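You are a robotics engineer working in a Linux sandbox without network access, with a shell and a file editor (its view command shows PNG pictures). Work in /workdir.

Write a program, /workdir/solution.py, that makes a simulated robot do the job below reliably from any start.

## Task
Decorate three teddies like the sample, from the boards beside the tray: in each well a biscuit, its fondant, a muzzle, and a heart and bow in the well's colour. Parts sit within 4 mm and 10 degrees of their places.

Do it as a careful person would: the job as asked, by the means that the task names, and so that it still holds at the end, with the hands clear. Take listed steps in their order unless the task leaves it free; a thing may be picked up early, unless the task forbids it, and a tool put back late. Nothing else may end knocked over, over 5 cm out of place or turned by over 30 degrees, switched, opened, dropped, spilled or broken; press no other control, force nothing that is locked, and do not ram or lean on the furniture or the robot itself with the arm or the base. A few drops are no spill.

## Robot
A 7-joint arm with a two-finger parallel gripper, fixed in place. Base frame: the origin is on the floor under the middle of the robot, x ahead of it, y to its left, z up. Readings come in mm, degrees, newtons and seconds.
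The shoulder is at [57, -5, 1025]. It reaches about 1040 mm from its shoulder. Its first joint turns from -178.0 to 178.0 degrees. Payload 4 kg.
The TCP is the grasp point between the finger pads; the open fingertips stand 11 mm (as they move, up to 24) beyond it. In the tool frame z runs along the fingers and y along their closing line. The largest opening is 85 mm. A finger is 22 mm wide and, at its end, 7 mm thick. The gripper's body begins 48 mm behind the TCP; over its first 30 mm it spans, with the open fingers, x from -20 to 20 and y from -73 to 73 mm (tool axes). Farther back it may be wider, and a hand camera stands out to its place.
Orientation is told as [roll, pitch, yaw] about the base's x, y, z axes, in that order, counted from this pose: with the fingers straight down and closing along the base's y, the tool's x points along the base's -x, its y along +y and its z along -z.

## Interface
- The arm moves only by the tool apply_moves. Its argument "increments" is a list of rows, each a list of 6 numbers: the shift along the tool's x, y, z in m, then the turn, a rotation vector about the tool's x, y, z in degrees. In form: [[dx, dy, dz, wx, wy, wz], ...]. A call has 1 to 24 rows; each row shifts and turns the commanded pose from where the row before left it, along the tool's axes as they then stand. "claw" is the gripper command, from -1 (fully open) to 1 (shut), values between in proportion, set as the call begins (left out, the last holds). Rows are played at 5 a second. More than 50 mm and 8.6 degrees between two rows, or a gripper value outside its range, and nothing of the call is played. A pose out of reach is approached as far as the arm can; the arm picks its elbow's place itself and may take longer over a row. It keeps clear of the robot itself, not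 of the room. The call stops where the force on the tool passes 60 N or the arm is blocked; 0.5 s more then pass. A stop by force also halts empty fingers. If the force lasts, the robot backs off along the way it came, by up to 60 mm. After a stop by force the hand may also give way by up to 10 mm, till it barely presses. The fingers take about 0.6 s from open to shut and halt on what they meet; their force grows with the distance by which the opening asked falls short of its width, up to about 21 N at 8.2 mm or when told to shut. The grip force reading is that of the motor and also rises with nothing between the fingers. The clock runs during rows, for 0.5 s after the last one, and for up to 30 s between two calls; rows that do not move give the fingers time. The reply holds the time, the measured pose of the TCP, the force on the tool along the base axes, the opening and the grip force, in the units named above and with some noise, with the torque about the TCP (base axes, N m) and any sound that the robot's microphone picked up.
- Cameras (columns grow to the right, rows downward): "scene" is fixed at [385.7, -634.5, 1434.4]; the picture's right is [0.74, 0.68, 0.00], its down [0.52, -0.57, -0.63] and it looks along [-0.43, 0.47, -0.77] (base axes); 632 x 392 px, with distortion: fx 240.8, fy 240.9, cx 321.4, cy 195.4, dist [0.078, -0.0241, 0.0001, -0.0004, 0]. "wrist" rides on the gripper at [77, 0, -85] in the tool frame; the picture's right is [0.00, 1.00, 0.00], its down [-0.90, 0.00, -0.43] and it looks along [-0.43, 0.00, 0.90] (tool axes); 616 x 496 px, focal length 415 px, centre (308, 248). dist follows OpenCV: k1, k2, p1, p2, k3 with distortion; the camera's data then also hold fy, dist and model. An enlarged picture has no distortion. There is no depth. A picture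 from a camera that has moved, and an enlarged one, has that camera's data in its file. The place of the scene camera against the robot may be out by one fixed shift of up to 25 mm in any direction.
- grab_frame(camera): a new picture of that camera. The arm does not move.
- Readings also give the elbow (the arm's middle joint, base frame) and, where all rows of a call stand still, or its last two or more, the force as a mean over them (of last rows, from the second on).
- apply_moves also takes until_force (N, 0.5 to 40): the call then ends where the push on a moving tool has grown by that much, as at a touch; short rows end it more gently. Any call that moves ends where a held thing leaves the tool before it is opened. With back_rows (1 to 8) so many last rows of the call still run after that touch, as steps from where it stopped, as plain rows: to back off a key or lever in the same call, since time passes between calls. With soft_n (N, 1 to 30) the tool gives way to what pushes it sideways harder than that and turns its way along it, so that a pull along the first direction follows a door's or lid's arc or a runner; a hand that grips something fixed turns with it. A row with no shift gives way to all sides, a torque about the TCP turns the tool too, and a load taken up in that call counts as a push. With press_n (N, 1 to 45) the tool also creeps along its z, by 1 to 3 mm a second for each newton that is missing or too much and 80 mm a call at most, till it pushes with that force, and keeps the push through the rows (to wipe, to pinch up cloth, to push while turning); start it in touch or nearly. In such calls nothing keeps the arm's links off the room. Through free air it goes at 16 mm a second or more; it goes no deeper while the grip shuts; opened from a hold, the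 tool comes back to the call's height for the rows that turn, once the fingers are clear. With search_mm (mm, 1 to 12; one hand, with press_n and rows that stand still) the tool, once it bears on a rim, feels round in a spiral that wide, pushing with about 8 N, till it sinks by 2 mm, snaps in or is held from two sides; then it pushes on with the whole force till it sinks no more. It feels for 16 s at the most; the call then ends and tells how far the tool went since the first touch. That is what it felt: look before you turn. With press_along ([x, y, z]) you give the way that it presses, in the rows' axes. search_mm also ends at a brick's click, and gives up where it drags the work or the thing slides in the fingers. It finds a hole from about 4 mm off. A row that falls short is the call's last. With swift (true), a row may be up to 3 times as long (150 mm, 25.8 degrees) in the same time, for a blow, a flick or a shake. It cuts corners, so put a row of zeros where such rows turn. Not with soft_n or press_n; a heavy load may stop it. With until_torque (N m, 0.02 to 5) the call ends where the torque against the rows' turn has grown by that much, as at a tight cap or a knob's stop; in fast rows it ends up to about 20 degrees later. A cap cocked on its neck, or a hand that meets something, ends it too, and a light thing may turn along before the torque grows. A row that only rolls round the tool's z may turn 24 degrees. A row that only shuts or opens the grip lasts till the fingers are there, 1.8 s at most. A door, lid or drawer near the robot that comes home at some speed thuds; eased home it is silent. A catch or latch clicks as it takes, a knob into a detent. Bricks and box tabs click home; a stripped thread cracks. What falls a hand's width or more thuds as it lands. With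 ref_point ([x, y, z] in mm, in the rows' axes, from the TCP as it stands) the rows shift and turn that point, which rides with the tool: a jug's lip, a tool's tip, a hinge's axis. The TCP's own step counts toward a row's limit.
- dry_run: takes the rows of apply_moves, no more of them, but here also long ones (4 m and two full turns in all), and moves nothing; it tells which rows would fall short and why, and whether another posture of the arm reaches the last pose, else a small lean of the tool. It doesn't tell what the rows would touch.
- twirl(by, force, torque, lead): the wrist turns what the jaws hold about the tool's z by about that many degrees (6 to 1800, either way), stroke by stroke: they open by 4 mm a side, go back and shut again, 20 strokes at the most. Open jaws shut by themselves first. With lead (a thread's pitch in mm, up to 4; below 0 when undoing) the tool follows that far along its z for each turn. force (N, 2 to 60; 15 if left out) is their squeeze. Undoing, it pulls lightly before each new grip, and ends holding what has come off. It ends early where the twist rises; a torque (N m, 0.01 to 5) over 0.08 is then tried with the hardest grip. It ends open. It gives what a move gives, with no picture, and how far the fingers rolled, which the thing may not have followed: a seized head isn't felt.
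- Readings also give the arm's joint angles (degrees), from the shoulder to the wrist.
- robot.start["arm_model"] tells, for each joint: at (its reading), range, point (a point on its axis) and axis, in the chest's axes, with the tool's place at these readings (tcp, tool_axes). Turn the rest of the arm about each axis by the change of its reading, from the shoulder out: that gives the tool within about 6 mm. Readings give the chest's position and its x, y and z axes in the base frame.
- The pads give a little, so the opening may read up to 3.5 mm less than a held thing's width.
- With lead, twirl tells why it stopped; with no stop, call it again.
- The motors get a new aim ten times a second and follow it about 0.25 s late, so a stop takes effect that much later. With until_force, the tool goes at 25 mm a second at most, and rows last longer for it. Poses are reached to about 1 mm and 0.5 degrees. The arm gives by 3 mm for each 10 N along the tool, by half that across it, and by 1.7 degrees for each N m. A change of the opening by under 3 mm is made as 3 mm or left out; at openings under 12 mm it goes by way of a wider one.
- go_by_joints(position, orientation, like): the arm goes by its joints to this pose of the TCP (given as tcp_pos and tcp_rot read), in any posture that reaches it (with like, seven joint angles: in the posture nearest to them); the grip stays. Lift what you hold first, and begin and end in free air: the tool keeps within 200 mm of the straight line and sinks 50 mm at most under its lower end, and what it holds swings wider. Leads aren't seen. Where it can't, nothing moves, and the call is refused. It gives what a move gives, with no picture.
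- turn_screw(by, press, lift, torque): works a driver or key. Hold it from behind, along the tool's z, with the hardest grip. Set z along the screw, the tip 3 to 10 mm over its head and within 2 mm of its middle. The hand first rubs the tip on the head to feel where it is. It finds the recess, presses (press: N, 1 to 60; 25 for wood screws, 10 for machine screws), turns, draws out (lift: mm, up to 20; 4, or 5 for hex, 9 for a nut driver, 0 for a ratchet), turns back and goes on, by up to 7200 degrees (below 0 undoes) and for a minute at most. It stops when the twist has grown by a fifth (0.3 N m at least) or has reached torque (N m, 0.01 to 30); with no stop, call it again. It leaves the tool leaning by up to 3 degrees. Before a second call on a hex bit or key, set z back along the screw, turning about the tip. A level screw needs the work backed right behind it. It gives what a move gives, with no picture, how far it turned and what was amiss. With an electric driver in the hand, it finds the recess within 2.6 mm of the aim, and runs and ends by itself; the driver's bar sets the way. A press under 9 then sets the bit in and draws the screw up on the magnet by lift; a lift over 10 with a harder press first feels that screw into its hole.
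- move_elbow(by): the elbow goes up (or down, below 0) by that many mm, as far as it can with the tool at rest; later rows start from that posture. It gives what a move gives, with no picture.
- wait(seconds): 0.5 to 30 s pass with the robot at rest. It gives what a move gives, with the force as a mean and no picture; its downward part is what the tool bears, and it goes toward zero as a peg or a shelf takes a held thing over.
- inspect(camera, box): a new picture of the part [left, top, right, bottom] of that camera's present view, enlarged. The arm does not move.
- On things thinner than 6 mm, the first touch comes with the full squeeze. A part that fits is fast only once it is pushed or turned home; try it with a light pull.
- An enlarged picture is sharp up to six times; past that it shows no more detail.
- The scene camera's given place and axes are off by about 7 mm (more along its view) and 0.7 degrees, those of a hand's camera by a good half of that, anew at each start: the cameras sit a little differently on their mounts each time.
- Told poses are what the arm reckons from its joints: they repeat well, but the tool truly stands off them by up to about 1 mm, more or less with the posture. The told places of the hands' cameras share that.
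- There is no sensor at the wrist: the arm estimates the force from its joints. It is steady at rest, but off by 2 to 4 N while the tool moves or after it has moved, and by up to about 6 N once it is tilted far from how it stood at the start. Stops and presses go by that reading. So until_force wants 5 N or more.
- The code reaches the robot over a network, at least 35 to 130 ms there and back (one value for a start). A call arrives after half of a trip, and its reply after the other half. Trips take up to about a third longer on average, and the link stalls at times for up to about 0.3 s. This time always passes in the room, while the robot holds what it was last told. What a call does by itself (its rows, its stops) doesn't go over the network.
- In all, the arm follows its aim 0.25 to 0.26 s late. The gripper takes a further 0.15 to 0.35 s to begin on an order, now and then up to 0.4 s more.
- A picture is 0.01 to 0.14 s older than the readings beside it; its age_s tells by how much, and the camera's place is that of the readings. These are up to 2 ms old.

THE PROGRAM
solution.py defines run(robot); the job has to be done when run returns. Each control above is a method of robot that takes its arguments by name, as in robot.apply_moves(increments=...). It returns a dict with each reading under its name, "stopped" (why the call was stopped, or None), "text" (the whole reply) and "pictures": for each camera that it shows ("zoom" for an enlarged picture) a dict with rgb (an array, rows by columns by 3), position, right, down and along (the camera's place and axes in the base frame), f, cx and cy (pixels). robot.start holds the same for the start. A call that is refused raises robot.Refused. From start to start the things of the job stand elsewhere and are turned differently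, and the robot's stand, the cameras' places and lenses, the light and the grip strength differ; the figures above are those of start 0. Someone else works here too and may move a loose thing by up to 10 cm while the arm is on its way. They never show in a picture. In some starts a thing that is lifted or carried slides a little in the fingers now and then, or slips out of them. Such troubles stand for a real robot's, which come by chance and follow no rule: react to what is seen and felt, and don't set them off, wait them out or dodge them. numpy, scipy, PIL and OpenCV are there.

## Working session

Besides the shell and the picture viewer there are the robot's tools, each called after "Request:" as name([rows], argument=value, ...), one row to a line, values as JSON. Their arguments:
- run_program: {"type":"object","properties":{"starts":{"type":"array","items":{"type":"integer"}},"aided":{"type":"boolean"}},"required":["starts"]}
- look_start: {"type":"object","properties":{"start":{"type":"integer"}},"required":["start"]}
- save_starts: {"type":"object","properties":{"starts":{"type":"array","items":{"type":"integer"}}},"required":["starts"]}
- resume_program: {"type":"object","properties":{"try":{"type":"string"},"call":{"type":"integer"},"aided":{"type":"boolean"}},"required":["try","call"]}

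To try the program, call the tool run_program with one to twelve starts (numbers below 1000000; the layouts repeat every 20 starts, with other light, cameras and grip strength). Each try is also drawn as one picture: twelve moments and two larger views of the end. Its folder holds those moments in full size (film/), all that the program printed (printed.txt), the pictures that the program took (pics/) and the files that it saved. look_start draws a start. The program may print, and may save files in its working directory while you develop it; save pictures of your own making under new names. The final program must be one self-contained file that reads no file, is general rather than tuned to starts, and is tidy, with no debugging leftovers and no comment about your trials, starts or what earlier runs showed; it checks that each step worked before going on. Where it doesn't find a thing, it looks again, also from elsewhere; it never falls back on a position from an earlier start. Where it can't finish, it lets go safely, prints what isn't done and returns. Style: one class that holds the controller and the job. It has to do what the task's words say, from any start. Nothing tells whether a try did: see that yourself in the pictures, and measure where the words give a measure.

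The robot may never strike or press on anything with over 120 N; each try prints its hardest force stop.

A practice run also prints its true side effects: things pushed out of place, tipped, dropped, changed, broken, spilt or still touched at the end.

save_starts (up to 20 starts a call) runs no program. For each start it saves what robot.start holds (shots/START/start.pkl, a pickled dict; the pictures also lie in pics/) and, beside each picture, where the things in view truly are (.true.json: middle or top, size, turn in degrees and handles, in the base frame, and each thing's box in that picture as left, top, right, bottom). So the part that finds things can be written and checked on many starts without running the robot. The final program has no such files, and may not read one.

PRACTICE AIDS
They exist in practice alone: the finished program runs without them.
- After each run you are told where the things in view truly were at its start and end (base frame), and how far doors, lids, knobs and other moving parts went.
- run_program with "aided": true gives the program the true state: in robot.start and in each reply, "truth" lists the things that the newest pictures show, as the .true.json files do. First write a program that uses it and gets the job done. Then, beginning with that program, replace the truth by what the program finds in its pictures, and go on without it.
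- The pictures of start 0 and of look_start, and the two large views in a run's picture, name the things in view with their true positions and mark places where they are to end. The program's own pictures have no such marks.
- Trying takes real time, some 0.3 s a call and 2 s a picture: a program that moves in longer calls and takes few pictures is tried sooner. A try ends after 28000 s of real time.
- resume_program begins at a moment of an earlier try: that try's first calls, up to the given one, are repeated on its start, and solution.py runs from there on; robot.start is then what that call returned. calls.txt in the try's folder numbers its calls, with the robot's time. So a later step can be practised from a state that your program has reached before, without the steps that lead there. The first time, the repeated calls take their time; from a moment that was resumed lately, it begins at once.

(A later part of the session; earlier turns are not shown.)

Request:
run_program(starts=[5,2,9,14], aided=true)

```text
start 5: the program ran to its end; ended at 428 s after 285 calls; force stops 0; side effects: none; picture: runs/014_start5/film.png
truly, at the start (base frame, mm): teddy tray middle [536.0, 328.0, 754.0], turned -48.0 degrees; bare teddy biscuit middle [299.0, 609.0, 765.0], turned -49.0 degrees; fondant teddy cover middle [700.0, 189.0, 764.0], turned -37.0 degrees; sugar muzzle middle [279.0, 484.0, 764.0], turned -49.0 degrees; tummy heart middle [764.0, 38.0, 764.0], turned -37.0 degrees; sugar bow middle [650.0, 86.0, 765.0], turned -37.0 degrees; bare teddy biscuit middle [353.0, 547.0, 765.0], turned -49.0 degrees; fondant teddy cover middle [766.0, 140.0, 764.0], turned -37.0 degrees; sugar muzzle middle [308.0, 450.0, 764.0], turned -49.0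 degrees; tummy heart middle [636.0, 134.0, 764.0], turned -37.0 degrees; sugar bow middle [714.0, 38.0, 765.0], turned -37.0 degrees; bare teddy biscuit middle [406.0, 485.0, 765.0], turned -49.0 degrees; fondant teddy cover middle [831.0, 90.0, 764.0], turned -37.0 degrees; sugar muzzle middle [338.0, 416.0, 764.0], turned -49.0 degrees; tummy heart middle [700.0, 86.0, 764.0], turned -37.0 degrees; sugar bow middle [778.0, -10.0, 764.0], turned -37.0 degrees
truly, at the end (base frame, mm): teddy tray middle [536.0, 328.0, 754.0], turned -48.0 degrees; bare teddy biscuit middle [299.0, 609.0, 765.0], turned -49.0 degrees; fondant teddy cover middle [701.0, 188.0, 764.0], turned -37.0 degrees; sugar muzzle middle [279.0, 484.0, 764.0], turned -49.0 degrees; bare teddy biscuit middle [353.0, 547.0, 765.0], turned -49.0 degrees; fondant teddy cover middle [766.0, 140.0, 764.0], turned -38.0 degrees; sugar muzzle middle [308.0, 450.0, 764.0], turned -49.0 degrees; bare teddy biscuit middle [406.0, 485.0, 765.0], turned -49.0 degrees; fondant teddy cover middle [831.0, 89.0, 764.0], turned -37.0 degrees; sugar muzzle middle [338.0, 416.0, 764.0], turned -49.0 degrees; kitchen scale tare button middle [928.0, 118.0, 769.0], slid to -0.0 (shut 0.0, open 2.0); drying board middle [734.0, 98.0, 756.0], turned -37.0 degrees; kitchen scale middle [950.0, 217.0, 759.0], turned -45.0 degrees; pink gift box lid middle [1051.0, 55.0, 787.0], turned to -0.0 degrees (shut 0.0, open 125.0); gift box middle [1054.0, 57.0, 768.0], turned -45.0 degrees; rolling pin middle [749.0, 381.0, 763.0], turned 170.0 degrees
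truly, parts that move: pink gift box lid turns from 0 (shut) to 125 (open) degrees: -0 at the start, -0 to -0 on the way, -0 at the end; kitchen scale tare button slides from 0 (shut) to 2 (open) mm: -0 at the start, -0 to -0 on the way, -0 at the end
cpu 29 pics 58 notes 0

start 2: the program ran to its end; ended at 429 s after 283 calls; force stops 0; side effects: none; picture: runs/014_start2/film.png
truly, at the start (base frame, mm): teddy tray middle [465.0, 310.0, 754.0], turned -55.0 degrees; bare teddy biscuit middle [203.0, 611.0, 765.0], turned -39.0 degrees; fondant teddy cover middle [655.0, 192.0, 764.0], turned -47.0 degrees; bare teddy biscuit middle [266.0, 560.0, 765.0], turned -39.0 degrees; fondant teddy cover middle [711.0, 133.0, 764.0], turned -47.0 degrees; tummy heart middle [582.0, 149.0, 764.0], turned -47.0 degrees; bare teddy biscuit middle [330.0, 508.0, 765.0], turned -39.0 degrees; fondant teddy cover middle [767.0, 73.0, 764.0], turned -47.0 degrees; sugar muzzle middle [275.0, 428.0, 764.0], turned -39.0 degrees; biscuit board middle [233.0, 519.0, 756.0], turned -39.0 degrees; rolling pin middle [679.0, 381.0, 763.0], turned 170.0 degrees; sample teddy middle [144.0, 537.0, 763.0], turned -39.0 degrees
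truly, at the end (base frame, mm): teddy tray middle [465.0, 310.0, 754.0], turned -55.0 degrees; fondant teddy cover middle [655.0, 193.0, 764.0], turned -47.0 degrees; tummy heart middle [692.0, 33.0, 764.0], turned -47.0 degrees; bare teddy biscuit middle [266.0, 560.0, 765.0], turned -39.0 degrees; fondant teddy cover middle [711.0, 133.0, 764.0], turned -47.0 degrees; sugar bow middle [643.0, 41.0, 765.0], turned -47.0 degrees; bare teddy biscuit middle [330.0, 508.0, 765.0], turned -39.0 degrees; fondant teddy cover middle [766.0, 74.0, 764.0], turned -46.0 degrees; sugar bow middle [698.0, -17.0, 764.0], turned -47.0 degrees; kitchen scale tare button middle [857.0, 117.0, 769.0], slid to -0.0 (shut 0.0, open 2.0); drying board middle [673.0, 97.0, 756.0], turned -47.0 degrees; kitchen scale middle [879.0, 217.0, 759.0], turned -45.0 degrees; pink gift box lid middle [981.0, 54.0, 787.0], turned to -0.0 degrees (shut 0.0, open 125.0); gift box middle [983.0, 57.0, 768.0], turned -45.0 degrees; rolling pin middle [679.0, 381.0, 763.0], turned 170.0 degrees; dusting brush middle [1018.0, 286.0, 755.0], turned -41.0 degrees
truly, parts that move: pink gift box lid turns from 0 (shut) to 125 (open) degrees: -0 at the start, -0 to -0 on the way, -0 at the end; kitchen scale tare button slides from 0 (shut) to 2 (open) mm: -0 at the start, -0 to -0 on the way, -0 at the end
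cpu 29 pics 58 notes 0

start 9: the program ran to its end; ended at 411 s after 270 calls; force stops 0; side effects: td fondant1 broken; picture: runs/014_start9/film.png
truly, at the start (base frame, mm): teddy tray middle [438.0, 395.0, 754.0], turned -47.0 degrees; bare teddy biscuit middle [176.0, 655.0, 765.0], turned -41.0 degrees; fondant teddy cover middle [620.0, 229.0, 764.0], turned -49.0 degrees; tummy heart middle [652.0, 68.0, 764.0], turned -49.0 degrees; sugar bow middle [550.0, 139.0, 765.0], turned -49.0 degrees; bare teddy biscuit middle [238.0, 601.0, 765.0], turned -41.0 degrees; fondant teddy cover middle [674.0, 167.0, 764.0], turned -49.0 degrees; tummy heart middle [547.0, 188.0, 764.0], turned -49.0 degrees; sugar bow middle [603.0, 78.0, 765.0], turned -49.0 degrees; bare teddy biscuit middle [300.0, 548.0, 765.0], turned -41.0 degrees; fondant teddy cover middle [728.0, 106.0, 764.0], turned -49.0 degrees; sugar muzzle middle [243.0, 469.0, 764.0], turned -41.0 degrees; tummy heart middle [599.0, 128.0, 764.0], turned -49.0 degrees; sugar bow middle [656.0, 18.0, 764.0], turned -49.0 degrees
truly, at the end (base frame, mm): teddy tray middle [381.0, 315.0, 754.0], turned -43.0 degrees; bare teddy biscuit middle [176.0, 655.0, 765.0], turned -41.0 degrees; fondant teddy cover middle [613.0, 234.0, 764.0], turned -45.0 degrees; tummy heart middle [650.0, 71.0, 764.0], turned -48.0 degrees; sugar bow middle [549.0, 140.0, 765.0], turned -48.0 degrees; bare teddy biscuit middle [238.0, 601.0, 765.0], turned -41.0 degrees; fondant teddy cover middle [675.0, 169.0, 764.0], turned -54.0 degrees; tummy heart middle [544.0, 190.0, 764.0], turned -48.0 degrees; sugar bow middle [601.0, 80.0, 765.0], turned -48.0 degrees; bare teddy biscuit middle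 [300.0, 548.0, 765.0], turned -41.0 degrees; fondant teddy cover middle [726.0, 110.0, 764.0], turned -49.0 degrees; tummy heart middle [597.0, 130.0, 764.0], turned -48.0 degrees; sugar bow middle [654.0, 21.0, 764.0], turned -48.0 degrees; drying board middle [632.0, 135.0, 756.0], turned -48.0 degrees; kitchen scale middle [843.0, 253.0, 759.0], turned -45.0 degrees; pink gift box lid middle [945.0, 90.0, 787.0], turned to -0.0 degrees (shut 0.0, open 125.0)
truly, parts that move: pink gift box lid turns from 0 (shut) to 125 (open) degrees: -0 at the start, -0 to -0 on the way, -0 at the end; kitchen scale tare button slides from 0 (shut) to 2 (open) mm: -0 at the start, -0 to -0 on the way, -0 at the end
cpu 38 pics 64 notes 0

start 14: the program ran to its end; ended at 314 s after 201 calls; force stops 0; side effects: none; picture: runs/014_start14/film.png
truly, at the start (base frame, mm): teddy tray middle [469.0, 395.0, 754.0], turned -62.0 degrees; bare teddy biscuit middle [212.0, 701.0, 765.0], turned -51.0 degrees; fondant teddy cover middle [640.0, 250.0, 764.0], turned -41.0 degrees; tummy heart middle [694.0, 95.0, 764.0], turned -41.0 degrees; sugar bow middle [584.0, 151.0, 765.0], turned -41.0 degrees; bare teddy biscuit middle [264.0, 637.0, 765.0], turned -51.0 degrees; fondant teddy cover middle [702.0, 196.0, 764.0], turned -41.0 degrees; tummy heart middle [573.0, 199.0, 764.0], turned -41.0 degrees; sugar bow middle [645.0, 98.0, 765.0], turned -41.0 degrees; bare teddy biscuit middle [317.0, 574.0, 765.0], turned -51.0 degrees; fondant teddy cover middle [765.0, 143.0, 764.0], turned -41.0 degrees; tummy heart middle [634.0, 147.0, 764.0], turned -41.0 degrees; sugar bow middle [705.0, 46.0, 764.0], turned -41.0 degrees; drying board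 middle [668.0, 157.0, 756.0], turned -41.0 degrees
truly, at the end (base frame, mm): teddy tray middle [469.0, 395.0, 754.0], turned -62.0 degrees; bare teddy biscuit middle [212.0, 701.0, 765.0], turned -51.0 degrees; fondant teddy cover middle [641.0, 249.0, 764.0], turned -41.0 degrees; tummy heart middle [694.0, 95.0, 764.0], turned -41.0 degrees; sugar bow middle [584.0, 151.0, 765.0], turned -41.0 degrees; bare teddy biscuit middle [264.0, 637.0, 765.0], turned -51.0 degrees; fondant teddy cover middle [702.0, 198.0, 764.0], turned -40.0 degrees; tummy heart middle [573.0, 199.0, 764.0], turned -41.0 degrees; sugar bow middle [645.0, 98.0, 765.0], turned -41.0 degrees; bare teddy biscuit middle [317.0, 574.0, 765.0], turned -51.0 degrees; fondant teddy cover middle [764.0, 143.0, 764.0], turned -41.0 degrees; tummy heart middle [634.0, 147.0, 764.0], turned -41.0 degrees; sugar bow middle [705.0, 46.0, 764.0], turned -41.0 degrees; drying board middle [668.0, 157.0, 756.0], turned -41.0 degrees; kitchen scale tare button middle [857.0, 188.0, 769.0], slid to -0.0 (shut 0.0, open 2.0); kitchen scale middle [879.0, 288.0, 759.0], turned -45.0 degrees
truly, parts that move: kitchen scale tare button slides from 0 (shut) to 2 (open) mm: -0 at the start, -0 to -0 on the way, -0 at the end
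cpu 24 pics 41 notes 0
```

```bash
cd /workdir; for d in runs/014_*; do echo $d; cat $d/x.txt; done
```

```text
runs/014_start14
(4, 4, 35.5) lean 0 w 38.1 F 7.7 | w 38.1 held [-0.6 -1.2  0.6] t0 at [-0.1 -0.   0.1] end [ 0.1  0.2 -1.6]
(12, 2, 38) lean 0 w 40.5 F 6.8 | w 40.5 held [ 0.1 -0.1  1.1] t0 at [-0.  -0.5 -0. ] end [-0.1 -0.3 -0.9]
(8, 4, 33) lean 0 w 37.2 F 12.8 | w 37.2 held [-1.3  0.6 -0.1] t0 at [-0.1 -0.2  0.1] end [ 0.4  0.1 -0.6]
(4, 2.5, 34) lean 0 w 37.5 F 9.3 | w 37.5 held [ 0.2 -1.3 -0. ] t0 at [-0.2 -0.1 -0.2] end [-1.8 -0.5  0.3]
(8, 4, 35.5) lean 0 w 38.7 F 7.8 | w 38.7 held [-0.4 -0.3  0.3] t0 at [ 0.8 -0.4  0.1] end [ 1.   0.4 -0.5]
-
(8, 2, 35.5) lean 0 w 38.4 F 7.8 | w 38.4 held [ 0.1 -0.3  0.4] t0 at [ 0.4 -0.4 -0.1] end [-0.  -0.3 -0.7]
(4, 4, 35.5) lean 0 w 38.1 F 6.7 | w 38.1 held [-1.   0.1  0.4] t0 at [ 0.1  0.2 -0.2] end [ 0.5 -0.4 -0.9]
(12, 2, 38) lean 0 w 40.8 F 6.2 | w 40.8 held [-0.3  0.1  0.2] t0 at [ 0.3  0.1 -0.2] end [ 0.7 -1.  -0.4]
(8, 4, 33) lean 0 w 37.2 F 12.8 | w 37.2 held [-1.6  0.1 -0.3] t0 at [-0.1 -0.1 -0.2] end [ 0.7  0.5 -0.5]
(4, 2.5, 34) lean 0 w 37.5 F 10.4 | w 37.5 held [ 0.3 -0.4  0.1] t0 at [ 0.7  0.1 -0. ] end [-1.2  0.5  0.4]
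-
runs/014_start2
(12, 2, 38) lean 0 w 40.1 F 8.7 | w 40.1 held [-0.6  0.1  0.8] t0 at [-0.1 -0.3  0.3] end [ 0.2 -0.2 -0.3]
(8, 4, 33) lean 0 w 36.9 F 17.3 | w 36.9 held [-0.9 -0.3  0.4] t0 at [-0.  -0.4  0.1] end [ 0.3  0.4 -0.3]
(4, 2.5, 34) lean 0 w 37.2 F 12.2 | w 37.2 held [-0.3 -2.6  1.1] t0 at [ 0.2 -0.2  0.3] end [-0.3 -0.   0.1]
(8, 4, 35.5) lean 0 w 37.6 F 7.7 | w 37.6 held [-0.2 -0.4  0.8] t0 at [-0.1  0.1 -0.1] end [-1.3  1.8  0.8]
(8, 2, 35.5) lean 0 w 37.6 F 8.6 | w 37.6 held [ 0.5 -0.3  0. ] t0 at [ 0.1  0.2 -0.2] end [-0.3  0.6 -0.2]
-
(4, 4, 35.5) lean 0 w 38.0 F 6.7 | w 38.0 held [-0.5 -1.7  0.3] t0 at [-0.1 -0.5 -0.2] end [-0.1 -0.2 -0.6]
(12, 2, 38) lean 0 w 40.1 F 10.3 | w 40.1 held [-0.8  1.5  1.1] t18 at [-0.   0.1 -0.1] end [ 0.8  0.7 -0.4]
(8, 4, 33) lean 0 w 36.9 F 16.2 | w 36.9 held [-0.9  0.4 -0.1] t0 at [ 0.1 -0.3  0. ] end [ 0.4 -0.5 -0. ]
(4, 2.5, 34) lean 0 w 37.2 F 12.4 | w 37.2 held [-0.3 -2.1  0.2] t0 at [-0.2  0.   0.2] end [-1.   0.6 -0. ]
(8, 4, 35.5) lean 0 w 38.0 F 11.4 | w 38.0 held [-0.7  0.2  0.1] t0 at [0.5 0.5 0.1] end [-0.1  0.2 -0. ]
-
(8, 2, 35.5) lean 2 w 37.6 F 9.6 | w 37.6 held [-1.2 -0.7  0.1] t0 at [-0.7  0.1  0.1] end [-0.4  1.5  0.1]
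(4, 4, 35.5) lean 2 w 38.0 F 7.3 | w 38.0 held [-0.  -2.6  0.3] t0 at [-0.4 -0.6 -0.2] end [-0.7 -0.6 -0.2]
(12, 2, 38) lean 2 w 40.1 F 8.5 | w 40.1 held [-0.2 -0.6 -0. ] t0 at [-0.5 -0.3 -0.2] end [-0.1  0.6 -0.3]
(8, 4, 33) lean 2 w 36.5 F 14.2 | w 36.5 held [ 0.2  1.4 -0.5] t2 at [ 0.1 -0.1 -0.3] end [-0.7 -0.5  0.1]
(4, 2.5, 34) lean 2 w 36.9 F 8.6 | w 36.9 held [ 0.8 -2.   0.4] t0 at [ 0.5 -0.2  0. ] end [-1.   0.   0.3]
-
runs/014_start5
(8, 4, 33) lean 0 w 36.6 F 13.1 | w 36.6 held [ 0.3 -1.2  1.1] t0 at [-0.3  0.2  0.1] end [-1.6  0.9 -0.5]
(4, 2.5, 34) lean 0 w 36.3 F 7.7 | w 36.3 held [-0.2 -1.6  0.3] t0 at [-0.4  0.2 -0.1] end [-1.   0.5 -0.5]
(8, 4, 35.5) lean 0 w 37.7 F 4.4 | w 37.7 held [ 0.1 -0.2  1. ] t0 at [-0.4  0.2 -0. ] end [-1.2  0.6 -0.8]
(8, 2, 35.5) lean 0 w 37.7 F 6.9 | w 37.7 held [-0.1 -0.4  0.9] t0 at [-0.3  0.1  0.1] end [-1.   0.1 -0.3]
(4, 4, 35.5) lean 0 w 37.4 F 3.7 | w 37.4 held [-1.4 -1.  -0.3] t0 at [-0.   0.1 -0.1] end [ 1.1 -0.2  0.2]
-
(12, 2, 38) lean 4 w 40.3 F 7.1 | w 40.3 held [-1.  -0.2  0.5] t0 at [0.6 0.2 0. ] end [1.5 0.1 0. ]
(8, 4, 33) lean 4 w 36.6 F 12.8 | w 36.6 held [ 0.1 -0.2 -0.3] t0 at [ 0.7 -0.2 -0.3] end [-0.5  0.3 -0.2]
(4, 2.5, 34) lean 4 w 36.6 F 8.8 | w 36.6 held [ 0.  -1.9  0.4] t0 at [ 0.2  0.2 -0.3] end [-0.9 -0.1 -0.5]
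(8, 4, 35.5) lean 4 w 37.7 F 6.4 | w 37.7 held [-1.1 -0.7  0.4] t0 at [-0.8  0.  -0.1] end [ 0.1  1.1 -0.6]
(8, 2, 35.5) lean 4 w 38.1 F 5.7 | w 38.1 held [-1.1 -0.7  0.8] t0 at [-0.2 -0.5  0.2] end [ 0.4  0.2 -0.8]
-
(4, 4, 35.5) lean 18 w 37.7 F 6.9 | w 37.7 held [ 0.4 -3.6 -0.8] t0 at [0.6 0.3 0.1] end [-0.   0.1  0.5]
(12, 2, 38) lean 20 w 39.6 F 4.4 | w 39.6 held [-0.6 -0.   1. ] t0 at [-0.9 -0.7 -0. ] end [-0.5 -0.1  0. ]
(8, 4, 33) lean 18 w 36.3 F 12.2 | w 36.3 held [ 0.3 -0.4 -0.5] t0 at [-0.3 -0.6  0.1] end [-1.  -0.1  0.3]
(4, 2.5, 34) lean 18 w 36.6 F 9.0 | w 36.6 held [-0.6 -3.3 -0.8] t0 at [-0.   0.2  0.1] end [-0.7 -0.1  0.3]
(8, 4, 35.5) lean 18 w 37.4 F 6.1 | w 37.4 held [-2.1  0.9  0.5] t3 at [ 0.1 -0.2  0.3] end [ 0.6 -1.3  0.2]
-
runs/014_start9
(12, 2, 38) lean 0 w 40.4 F 6.9 | w 40.4 held [ 0.5 -0.6 -1. ] t0 at [ 0.1  0.6 -0.1] end [-0.1  0.8 -0.4]
(8, 4, 33) lean 0 w 36.4 F 14.5 | w 36.4 held [-1.2 -0.7 -0. ] t0 at [ 0.4  0.4 -0.4] end [ 1.9  0.9 -0.4]
(4, 2.5, 34) lean 0 w 34.0 F 0.9 SLIP lift end [-3.4 -0.2  3.9]
(8, 4, 35.5) lean 0 w 36.0 F 0.0 SLIP lift end [-4.  -0.6  5. ]
(8, 2, 35.5) lean 0 w 36.0 F 0.1 SLIP lift end [-4.6 -0.9  6. ]
-
(4, 4, 35.5) lean 0 w 38.0 F 0.0 SLIP lift end [ 0.3 -0.4  1.6]
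(12, 2, 38) lean 0 w 38.4 F 0.3 SLIP lift end [-0.6  1.7 -1.7]
(8, 4, 33) lean 0 w 34.8 F 5.7 | w 34.8 held [1.4 0.8 1.7] t2 at [-0.3  0.2 -0.1] end [-1.5  0.5 -0.6]
(4, 2.5, 34) lean 0 w 35.6 F 0.0 | w 35.6 held [ 5.3 -4.2  3.3] t0 at [ 0.2  0.2 -0. ]
-
(8, 4, 35.5) lean 0 w 37.6 F 9.9 | w 37.6 held [ 0.4 -0.3  0.3] t0 at [-0.6  0.1 -0.2] end [ 0.3  1.3 -0.2]
(8, 2, 35.5) lean 0 w 38.0 F 13.0 | w 38.0 held [-0.4 -0.5 -0.3] t0 at [-0.7  0.2 -0. ] end [ 0.6  0.2 -0.2]
(4, 4, 35.5) lean 0 w 37.6 F 8.0 | w 37.6 held [ 1.1 -0.5  0.2] t0 at [ 0.4 -0.6  0. ] end [-0.4 -0.3  0.2]
(12, 2, 38) lean 0 w 40.0 F 8.1 | w 40.0 held [ 0.8 -0.9  1.5] t1 at [-0.2 -0.5  0.2] end [-1.2  1.5 -1.2]
(8, 4, 33) lean 0 w 36.9 F 16.2 | w 36.9 held [ 0.6 -0.8  0.7] t0 at [-0.1  0.4  0. ] end [-1.1  1.  -0.6]
-
```

```bash
cd /workdir && cat mk.sh && cat src/1_head.py src/2_const.py
```

```text
#!/bin/sh
cat src/1_head.py src/2_const.py src/3_job.py > clean.py
if [ "$1" = clean ]; then cp clean.py solution.py; else cat clean.py dev/log.py $1 > solution.py; fi
python -c "import solution"
"""Decorates the three teddies in the tray like the sample.

The hand camera is calibrated on the tray, then every part is found by its outline and colour,
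measured from two sides, carried to its well, set down and checked.  Units: mm, degrees, newtons.
A pose is a 4 x 4 matrix.  A part's frame lies in the middle of its underside, with y towards
the teddy's head; the tray's frame lies on the floor of its wells.
"""
import itertools
from types import SimpleNamespace

import cv2
import numpy as np
from scipy.optimize import least_squares
from scipy.spatial.transform import Rotation


def frame(at=(0, 0, 0), yaw=0.0, pitch=0.0, roll=0.0):
    pose = np.eye(4)
    pose[:3, :3] = Rotation.from_euler('xyz', [roll, pitch, yaw], degrees=True).as_matrix()
    pose[:3, 3] = at
    return pose


def nudge(change):
    """The pose for a shift and a rotation vector."""
    pose = frame(change[:3])
    pose[:3, :3] = Rotation.from_rotvec(change[3:], degrees=True).as_matrix()
    return pose


def change_between(first, second):
    """The shift and rotation vector that lead from one pose to another, in the first's axes."""
    step = np.linalg.inv(first) @ second
    return np.r_[step[:3, 3], Rotation.from_matrix(step[:3, :3]).as_rotvec(degrees=True)]


def apply(pose, points):
    return np.asarray(points, float) @ pose[:3, :3].T + pose[:3, 3]


def raised(pose, by):
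    return frame((0, 0, by)) @ pose


def wrap(angle, period=360.0):
    return (angle + period / 2) % period - period / 2


def yaw_of(pose):
    return np.degrees(np.arctan2(pose[1, 0], pose[0, 0]))


def tilt_of(pose):
    return np.degrees(np.arccos(np.clip(pose[2, 2], -1, 1)))


def gap(first, second):
    """The distance between two poses as seen from above."""
    return np.linalg.norm(first[:2, 3] - second[:2, 3])


def outline(half, spacing):
    """Evenly spaced points and outward normals of a mirrored shape, from its right half."""
    half = np.array(half, float)
    loop = np.vstack([half, half[-2::-1] * (-1, 1)])
    run = np.r_[0, np.cumsum(np.linalg.norm(np.diff(loop, axis=0), axis=1))]
    stations = np.linspace(0, run[-1], 2 * round(run[-1] / spacing / 2), endpoint=False)

    def at(s):
        return np.stack([np.interp(s % run[-1], run, loop[:, i]) for i in (0, 1)] + [0 * s], -1)

    normals = np.cross((0, 0, 1), at(stations + 0.7) - at(stations - 0.7))
    return at(stations), normals / np.linalg.norm(normals, axis=1, keepdims=True)


def sample(image, pixels):
    """Interpolated values of an image on a two-dimensional array of pixel positions."""
    grid = (pixels - 0.5).astype(np.float32)
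    return cv2.remap(image, grid, None, cv2.INTER_LINEAR, borderMode=cv2.BORDER_CONSTANT)


# The tray: three coloured panels in a row, each with a teddy-shaped well.
WELLS = ('pink', 'purple', 'green')
PITCH = 86.0
PANEL = (78.0, 92.0)
WELL_OFFSET = 4.0
RIM_HEIGHT = 4.0
TRAY_FLOOR = 5.0
PEG_HEIGHT = 7.0

# Colours as (log red/green, log blue/green), with the tray's white at zero.
COLOURS = {'pink': (0.53, 0.22), 'purple': (0.21, 0.44), 'green': (-0.35, -0.26),
           'yellow': (0.11, -0.75), 'golden': (0.25, -0.48), 'tan': (0.19, -0.24),
           'cream': (0.05, -0.10)}
SHADE_TINT = np.float32([0.06, -0.09, 0.0])

BISCUIT = [
    (0, 27.1), (3.7, 27), (6.6, 26.6), (9.3, 25.9), (10.7, 25.8), (12.6, 28.2), (13.9, 29.3),
    (15.4, 30), (16.4, 30.2), (18.6, 30), (20.4, 29), (21.5, 27.7), (22.4, 25.3), (22.5, 23.2),
    (22.2, 21.9), (20.7, 18.9), (20.7, 17.6), (21.2, 14.2), (21.2, 12.4), (20.9, 10.2),
    (19.7, 6.2), (18.8, 4.2), (17, 1.1), (16.5, -0.1), (18.2, -2.9), (21.6, -7.3), (23.3, -8.9),
    (26.6, -10.4), (28.5, -12.3), (29.3, -13.9), (29.9, -16), (30, -18.3), (29.1, -22.1),
    (27.1, -25.3), (24.3, -27.9), (21.6, -29.3), (19.1, -29.9), (16.2, -30.1), (13.4, -29.8),
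    (9.2, -28.8), (4.5, -29.9), (0, -30.2)]
FONDANT = [
    (0, 26.2), (4.9, 25.8), (9.5, 24.8), (11.1, 24.8), (12.1, 25.7), (13.5, 27.6), (14.4, 28.4),
    (15.8, 29), (16.8, 29.2), (18.5, 28.9), (19.7, 28.2), (20.5, 27.3), (21.4, 25.3),
    (21.6, 23.8), (21.2, 21.8), (19.7, 18.9), (20.2, 14.1), (20, 10.5), (18.7, 6.4), (17.4, 3.7),
    (16, 1.4), (15.6, -0.4), (16.4, -2.2), (21.2, -8.4), (22.6, -9.7), (25.9, -11.1),
    (27.9, -13.1), (29, -16.2), (29, -18.6), (28.4, -21.2), (27, -23.9), (24.7, -26.4),
    (21, -28.5), (18.4, -29.1), (16.3, -29.1), (14.3, -28.9), (10.6, -28), (9, -27.9),
    (4.8, -28.9), (0, -29.2)]
MUZZLE = [(7 * np.sin(a), 7 * np.cos(a)) for a in np.linspace(0, np.pi, 19)]
HEART = [
    (0, 5.5), (1.5, 7.2), (2.7, 8.1), (3.6, 8.5), (4.6, 8.6), (6.1, 8.5), (7.4, 7.9), (8.3, 7.2),
    (9.4, 5.2), (9.6, 4.1), (9.5, 2.3), (9.1, 1), (7.7, -1.4), (5.3, -4.3), (4.1, -5.5),
    (0.8, -8.4), (0, -8.7)]
BOW = [
    (0, 3.2), (1.3, 2.9), (2.3, 2.3), (4.7, 3.9), (7, 4.9), (8.3, 5.2), (9.3, 5), (9.8, 4.6),
    (10.4, 3.2), (10.6, 1.6), (10.6, -1.6), (10.4, -3.2), (9.8, -4.6), (9.3, -5), (8.3, -5.2),
    (7, -4.9), (4.7, -3.9), (2.3, -2.3), (1.3, -2.9), (0, -3.2)]


def part_type(name, half, colour, level, height, walls, period, dots, grip):
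    points, normals = outline(half, 1.5 if len(half) > 30 else 0.8)
    return SimpleNamespace(name=name, points=points, normals=normals, colour=colour, level=level,
                           height=height, walls=walls, period=period, dots=dots,
                           radius=np.linalg.norm(points, axis=1).max(), **grip)


PARTS = {part.name: part for part in (
    part_type('biscuit', BISCUIT, 'golden', 0, 6, (0.5, 5), 360, [],
              dict(grip_y=9, width=41.5, squeeze=4.0, depth=-1.0)),
    part_type('fondant', FONDANT, 'tan', 6, 3, (0.3, 2.5), 360, [(-9.9, 16, 3.3), (9.9, 16, 3.3)],
              dict(grip_y=12, width=40.5, squeeze=2.5, depth=2.0)),
    part_type('muzzle', MUZZLE, 'cream', 9, 5, (0.5, 3.5), 0, [(0, 0, 5)],
              dict(grip_y=0, width=12.8, squeeze=3.5, depth=0.7)),
    part_type('heart', HEART, None, 9, 4.5, (0.5, 3.5), 360, [],
              dict(grip_y=2, width=18.0, squeeze=3.5, depth=1.0)),
    part_type('bow', BOW, None, 9, 4, (0.5, 3), 180, [],
              dict(grip_y=0, width=20.0, squeeze=3.5, depth=1.0)))}

# The hand: how far the fingertips stand beyond the TCP at each opening, and the camera's mount.
OPENINGS = (0.0, 12.3, 20.4, 30.3, 44.4, 55.2, 70.5, 85.2)
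TIPS = (23.7, 24.0, 23.7, 23.3, 21.7, 19.8, 16.0, 10.7)
FULL_OPEN = 85.0
FINGER_HALF_WIDTH = 11.0
CAMERA = (77.0, 0.0, -85.0)
CAMERA_LEAN = 25.5
FINGER = [(x, y, z) for x in (-12, 12) for y, z in ((-0.7, 1), (8.5, 1), (-0.7, -40), (16, -40))]
LINKAGE = [(x, y, z) for x in (-19, 19) for y, z in ((3, -42), (24, -42), (3, -75), (45, -75))]
STILL = [np.zeros(6)]
SLACK = np.array([0.6, 0.6, 0.6, 0.25, 0.25, 0.25])
DOWN = np.diag([-1.0, 1.0, -1.0, 1.0])

CARRY_HEIGHT = 28.0
SEATED = (2.2, 5.0)
ALLOWED = (3.5, 9.0)
ATTEMPTS = 7

# The axes that a fit may change: a part lying flat, the tray, the tray and the camera's mount.
FLAT = (0, 1, 5)
TRAY = (0, 1, 3)
MOUNT = TRAY + (4, 5, 6, 7, 8, 9)

# Where to look for loose parts, in the tray's frame.
STATIONS = ((-300, -45), (300, -15), (-300, -150), (300, -140), (0, -40), (-300, 60), (300, 90),
            (-440, -70), (440, -50), (-130, -150), (130, -150), (0, 110))


def tip_length(opening):
    return float(np.interp(opening, OPENINGS, TIPS))


def tool_pose(reply):
    roll, pitch, yaw = reply['tcp_rot']
    return frame(reply['tcp_pos'], yaw, pitch, roll) @ DOWN


def turned_like(part, pose, yaw):
    """Of the poses in which a symmetrical part looks the same, the one nearest to a yaw."""
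    off = wrap(yaw - yaw_of(pose))
    return pose @ frame(yaw=off - wrap(off, part.period) if part.period else off)


def likeness(colours, name):
    return np.exp(-(np.linalg.norm(colours[..., :2] - COLOURS[name], axis=-1) / 0.14) ** 4)


def panel_edges():
    """Points on the panels' edges in the tray's frame, their normals and their panel's hue."""
    points, normals, hues = [], [], []
    for well, colour in enumerate(WELLS):
        for normal in np.array([(1, 0, 0), (-1, 0, 0), (0, 1, 0), (0, -1, 0)], float):
            for run in np.linspace(-0.85, 0.85, 15):
                side = (normal + run * np.cross((0, 0, 1), normal)) * (*PANEL, 0) / 2
                points.append(side + ((well - 1) * PITCH, 0, 0))
                normals.append(normal)
                hues.append(np.divide(COLOURS[colour], np.linalg.norm(COLOURS[colour])))
    return np.array(points), np.array(normals), np.array(hues)


def edge_field(colours, clear, step):
    """The direction of the edges in a top view, as doubled angles of up to unit length."""
    smooth = cv2.GaussianBlur(colours * np.float32([1, 1, 0.4]), (0, 0), 1.2)
    dy, dx = np.gradient(smooth, step, axis=(0, 1))
    weight = cv2.erode(clear.astype(np.uint8), np.ones((5, 5))) / ((dx ** 2 + dy ** 2).sum(-1) + 6e-4)
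    field = np.dstack([(dx ** 2 - dy ** 2).sum(-1), (2 * dx * dy).sum(-1)])
    return (field * weight[..., None]).astype(np.float32)


def stencils(part, yaw, step, half):
    """The turned part's body and the edge field of its outline, for matching in a top view."""
    def cells(points):
        return np.round(apply(frame(yaw=yaw), points)[:, :2] / step + half).astype(np.int32)

    body = cv2.fillPoly(np.zeros((2 * half + 1,) * 2, np.float32), [cells(part.points - part.normals)], 1)
    x, y, _ = apply(frame(yaw=yaw), part.normals).T
    rim = np.zeros(body.shape + (2,), np.float32)
    np.add.at(rim, tuple(cells(part.points).T[::-1]), np.c_[x ** 2 - y ** 2, 2 * x * y] / len(x))
    return body / body.sum(), rim
```

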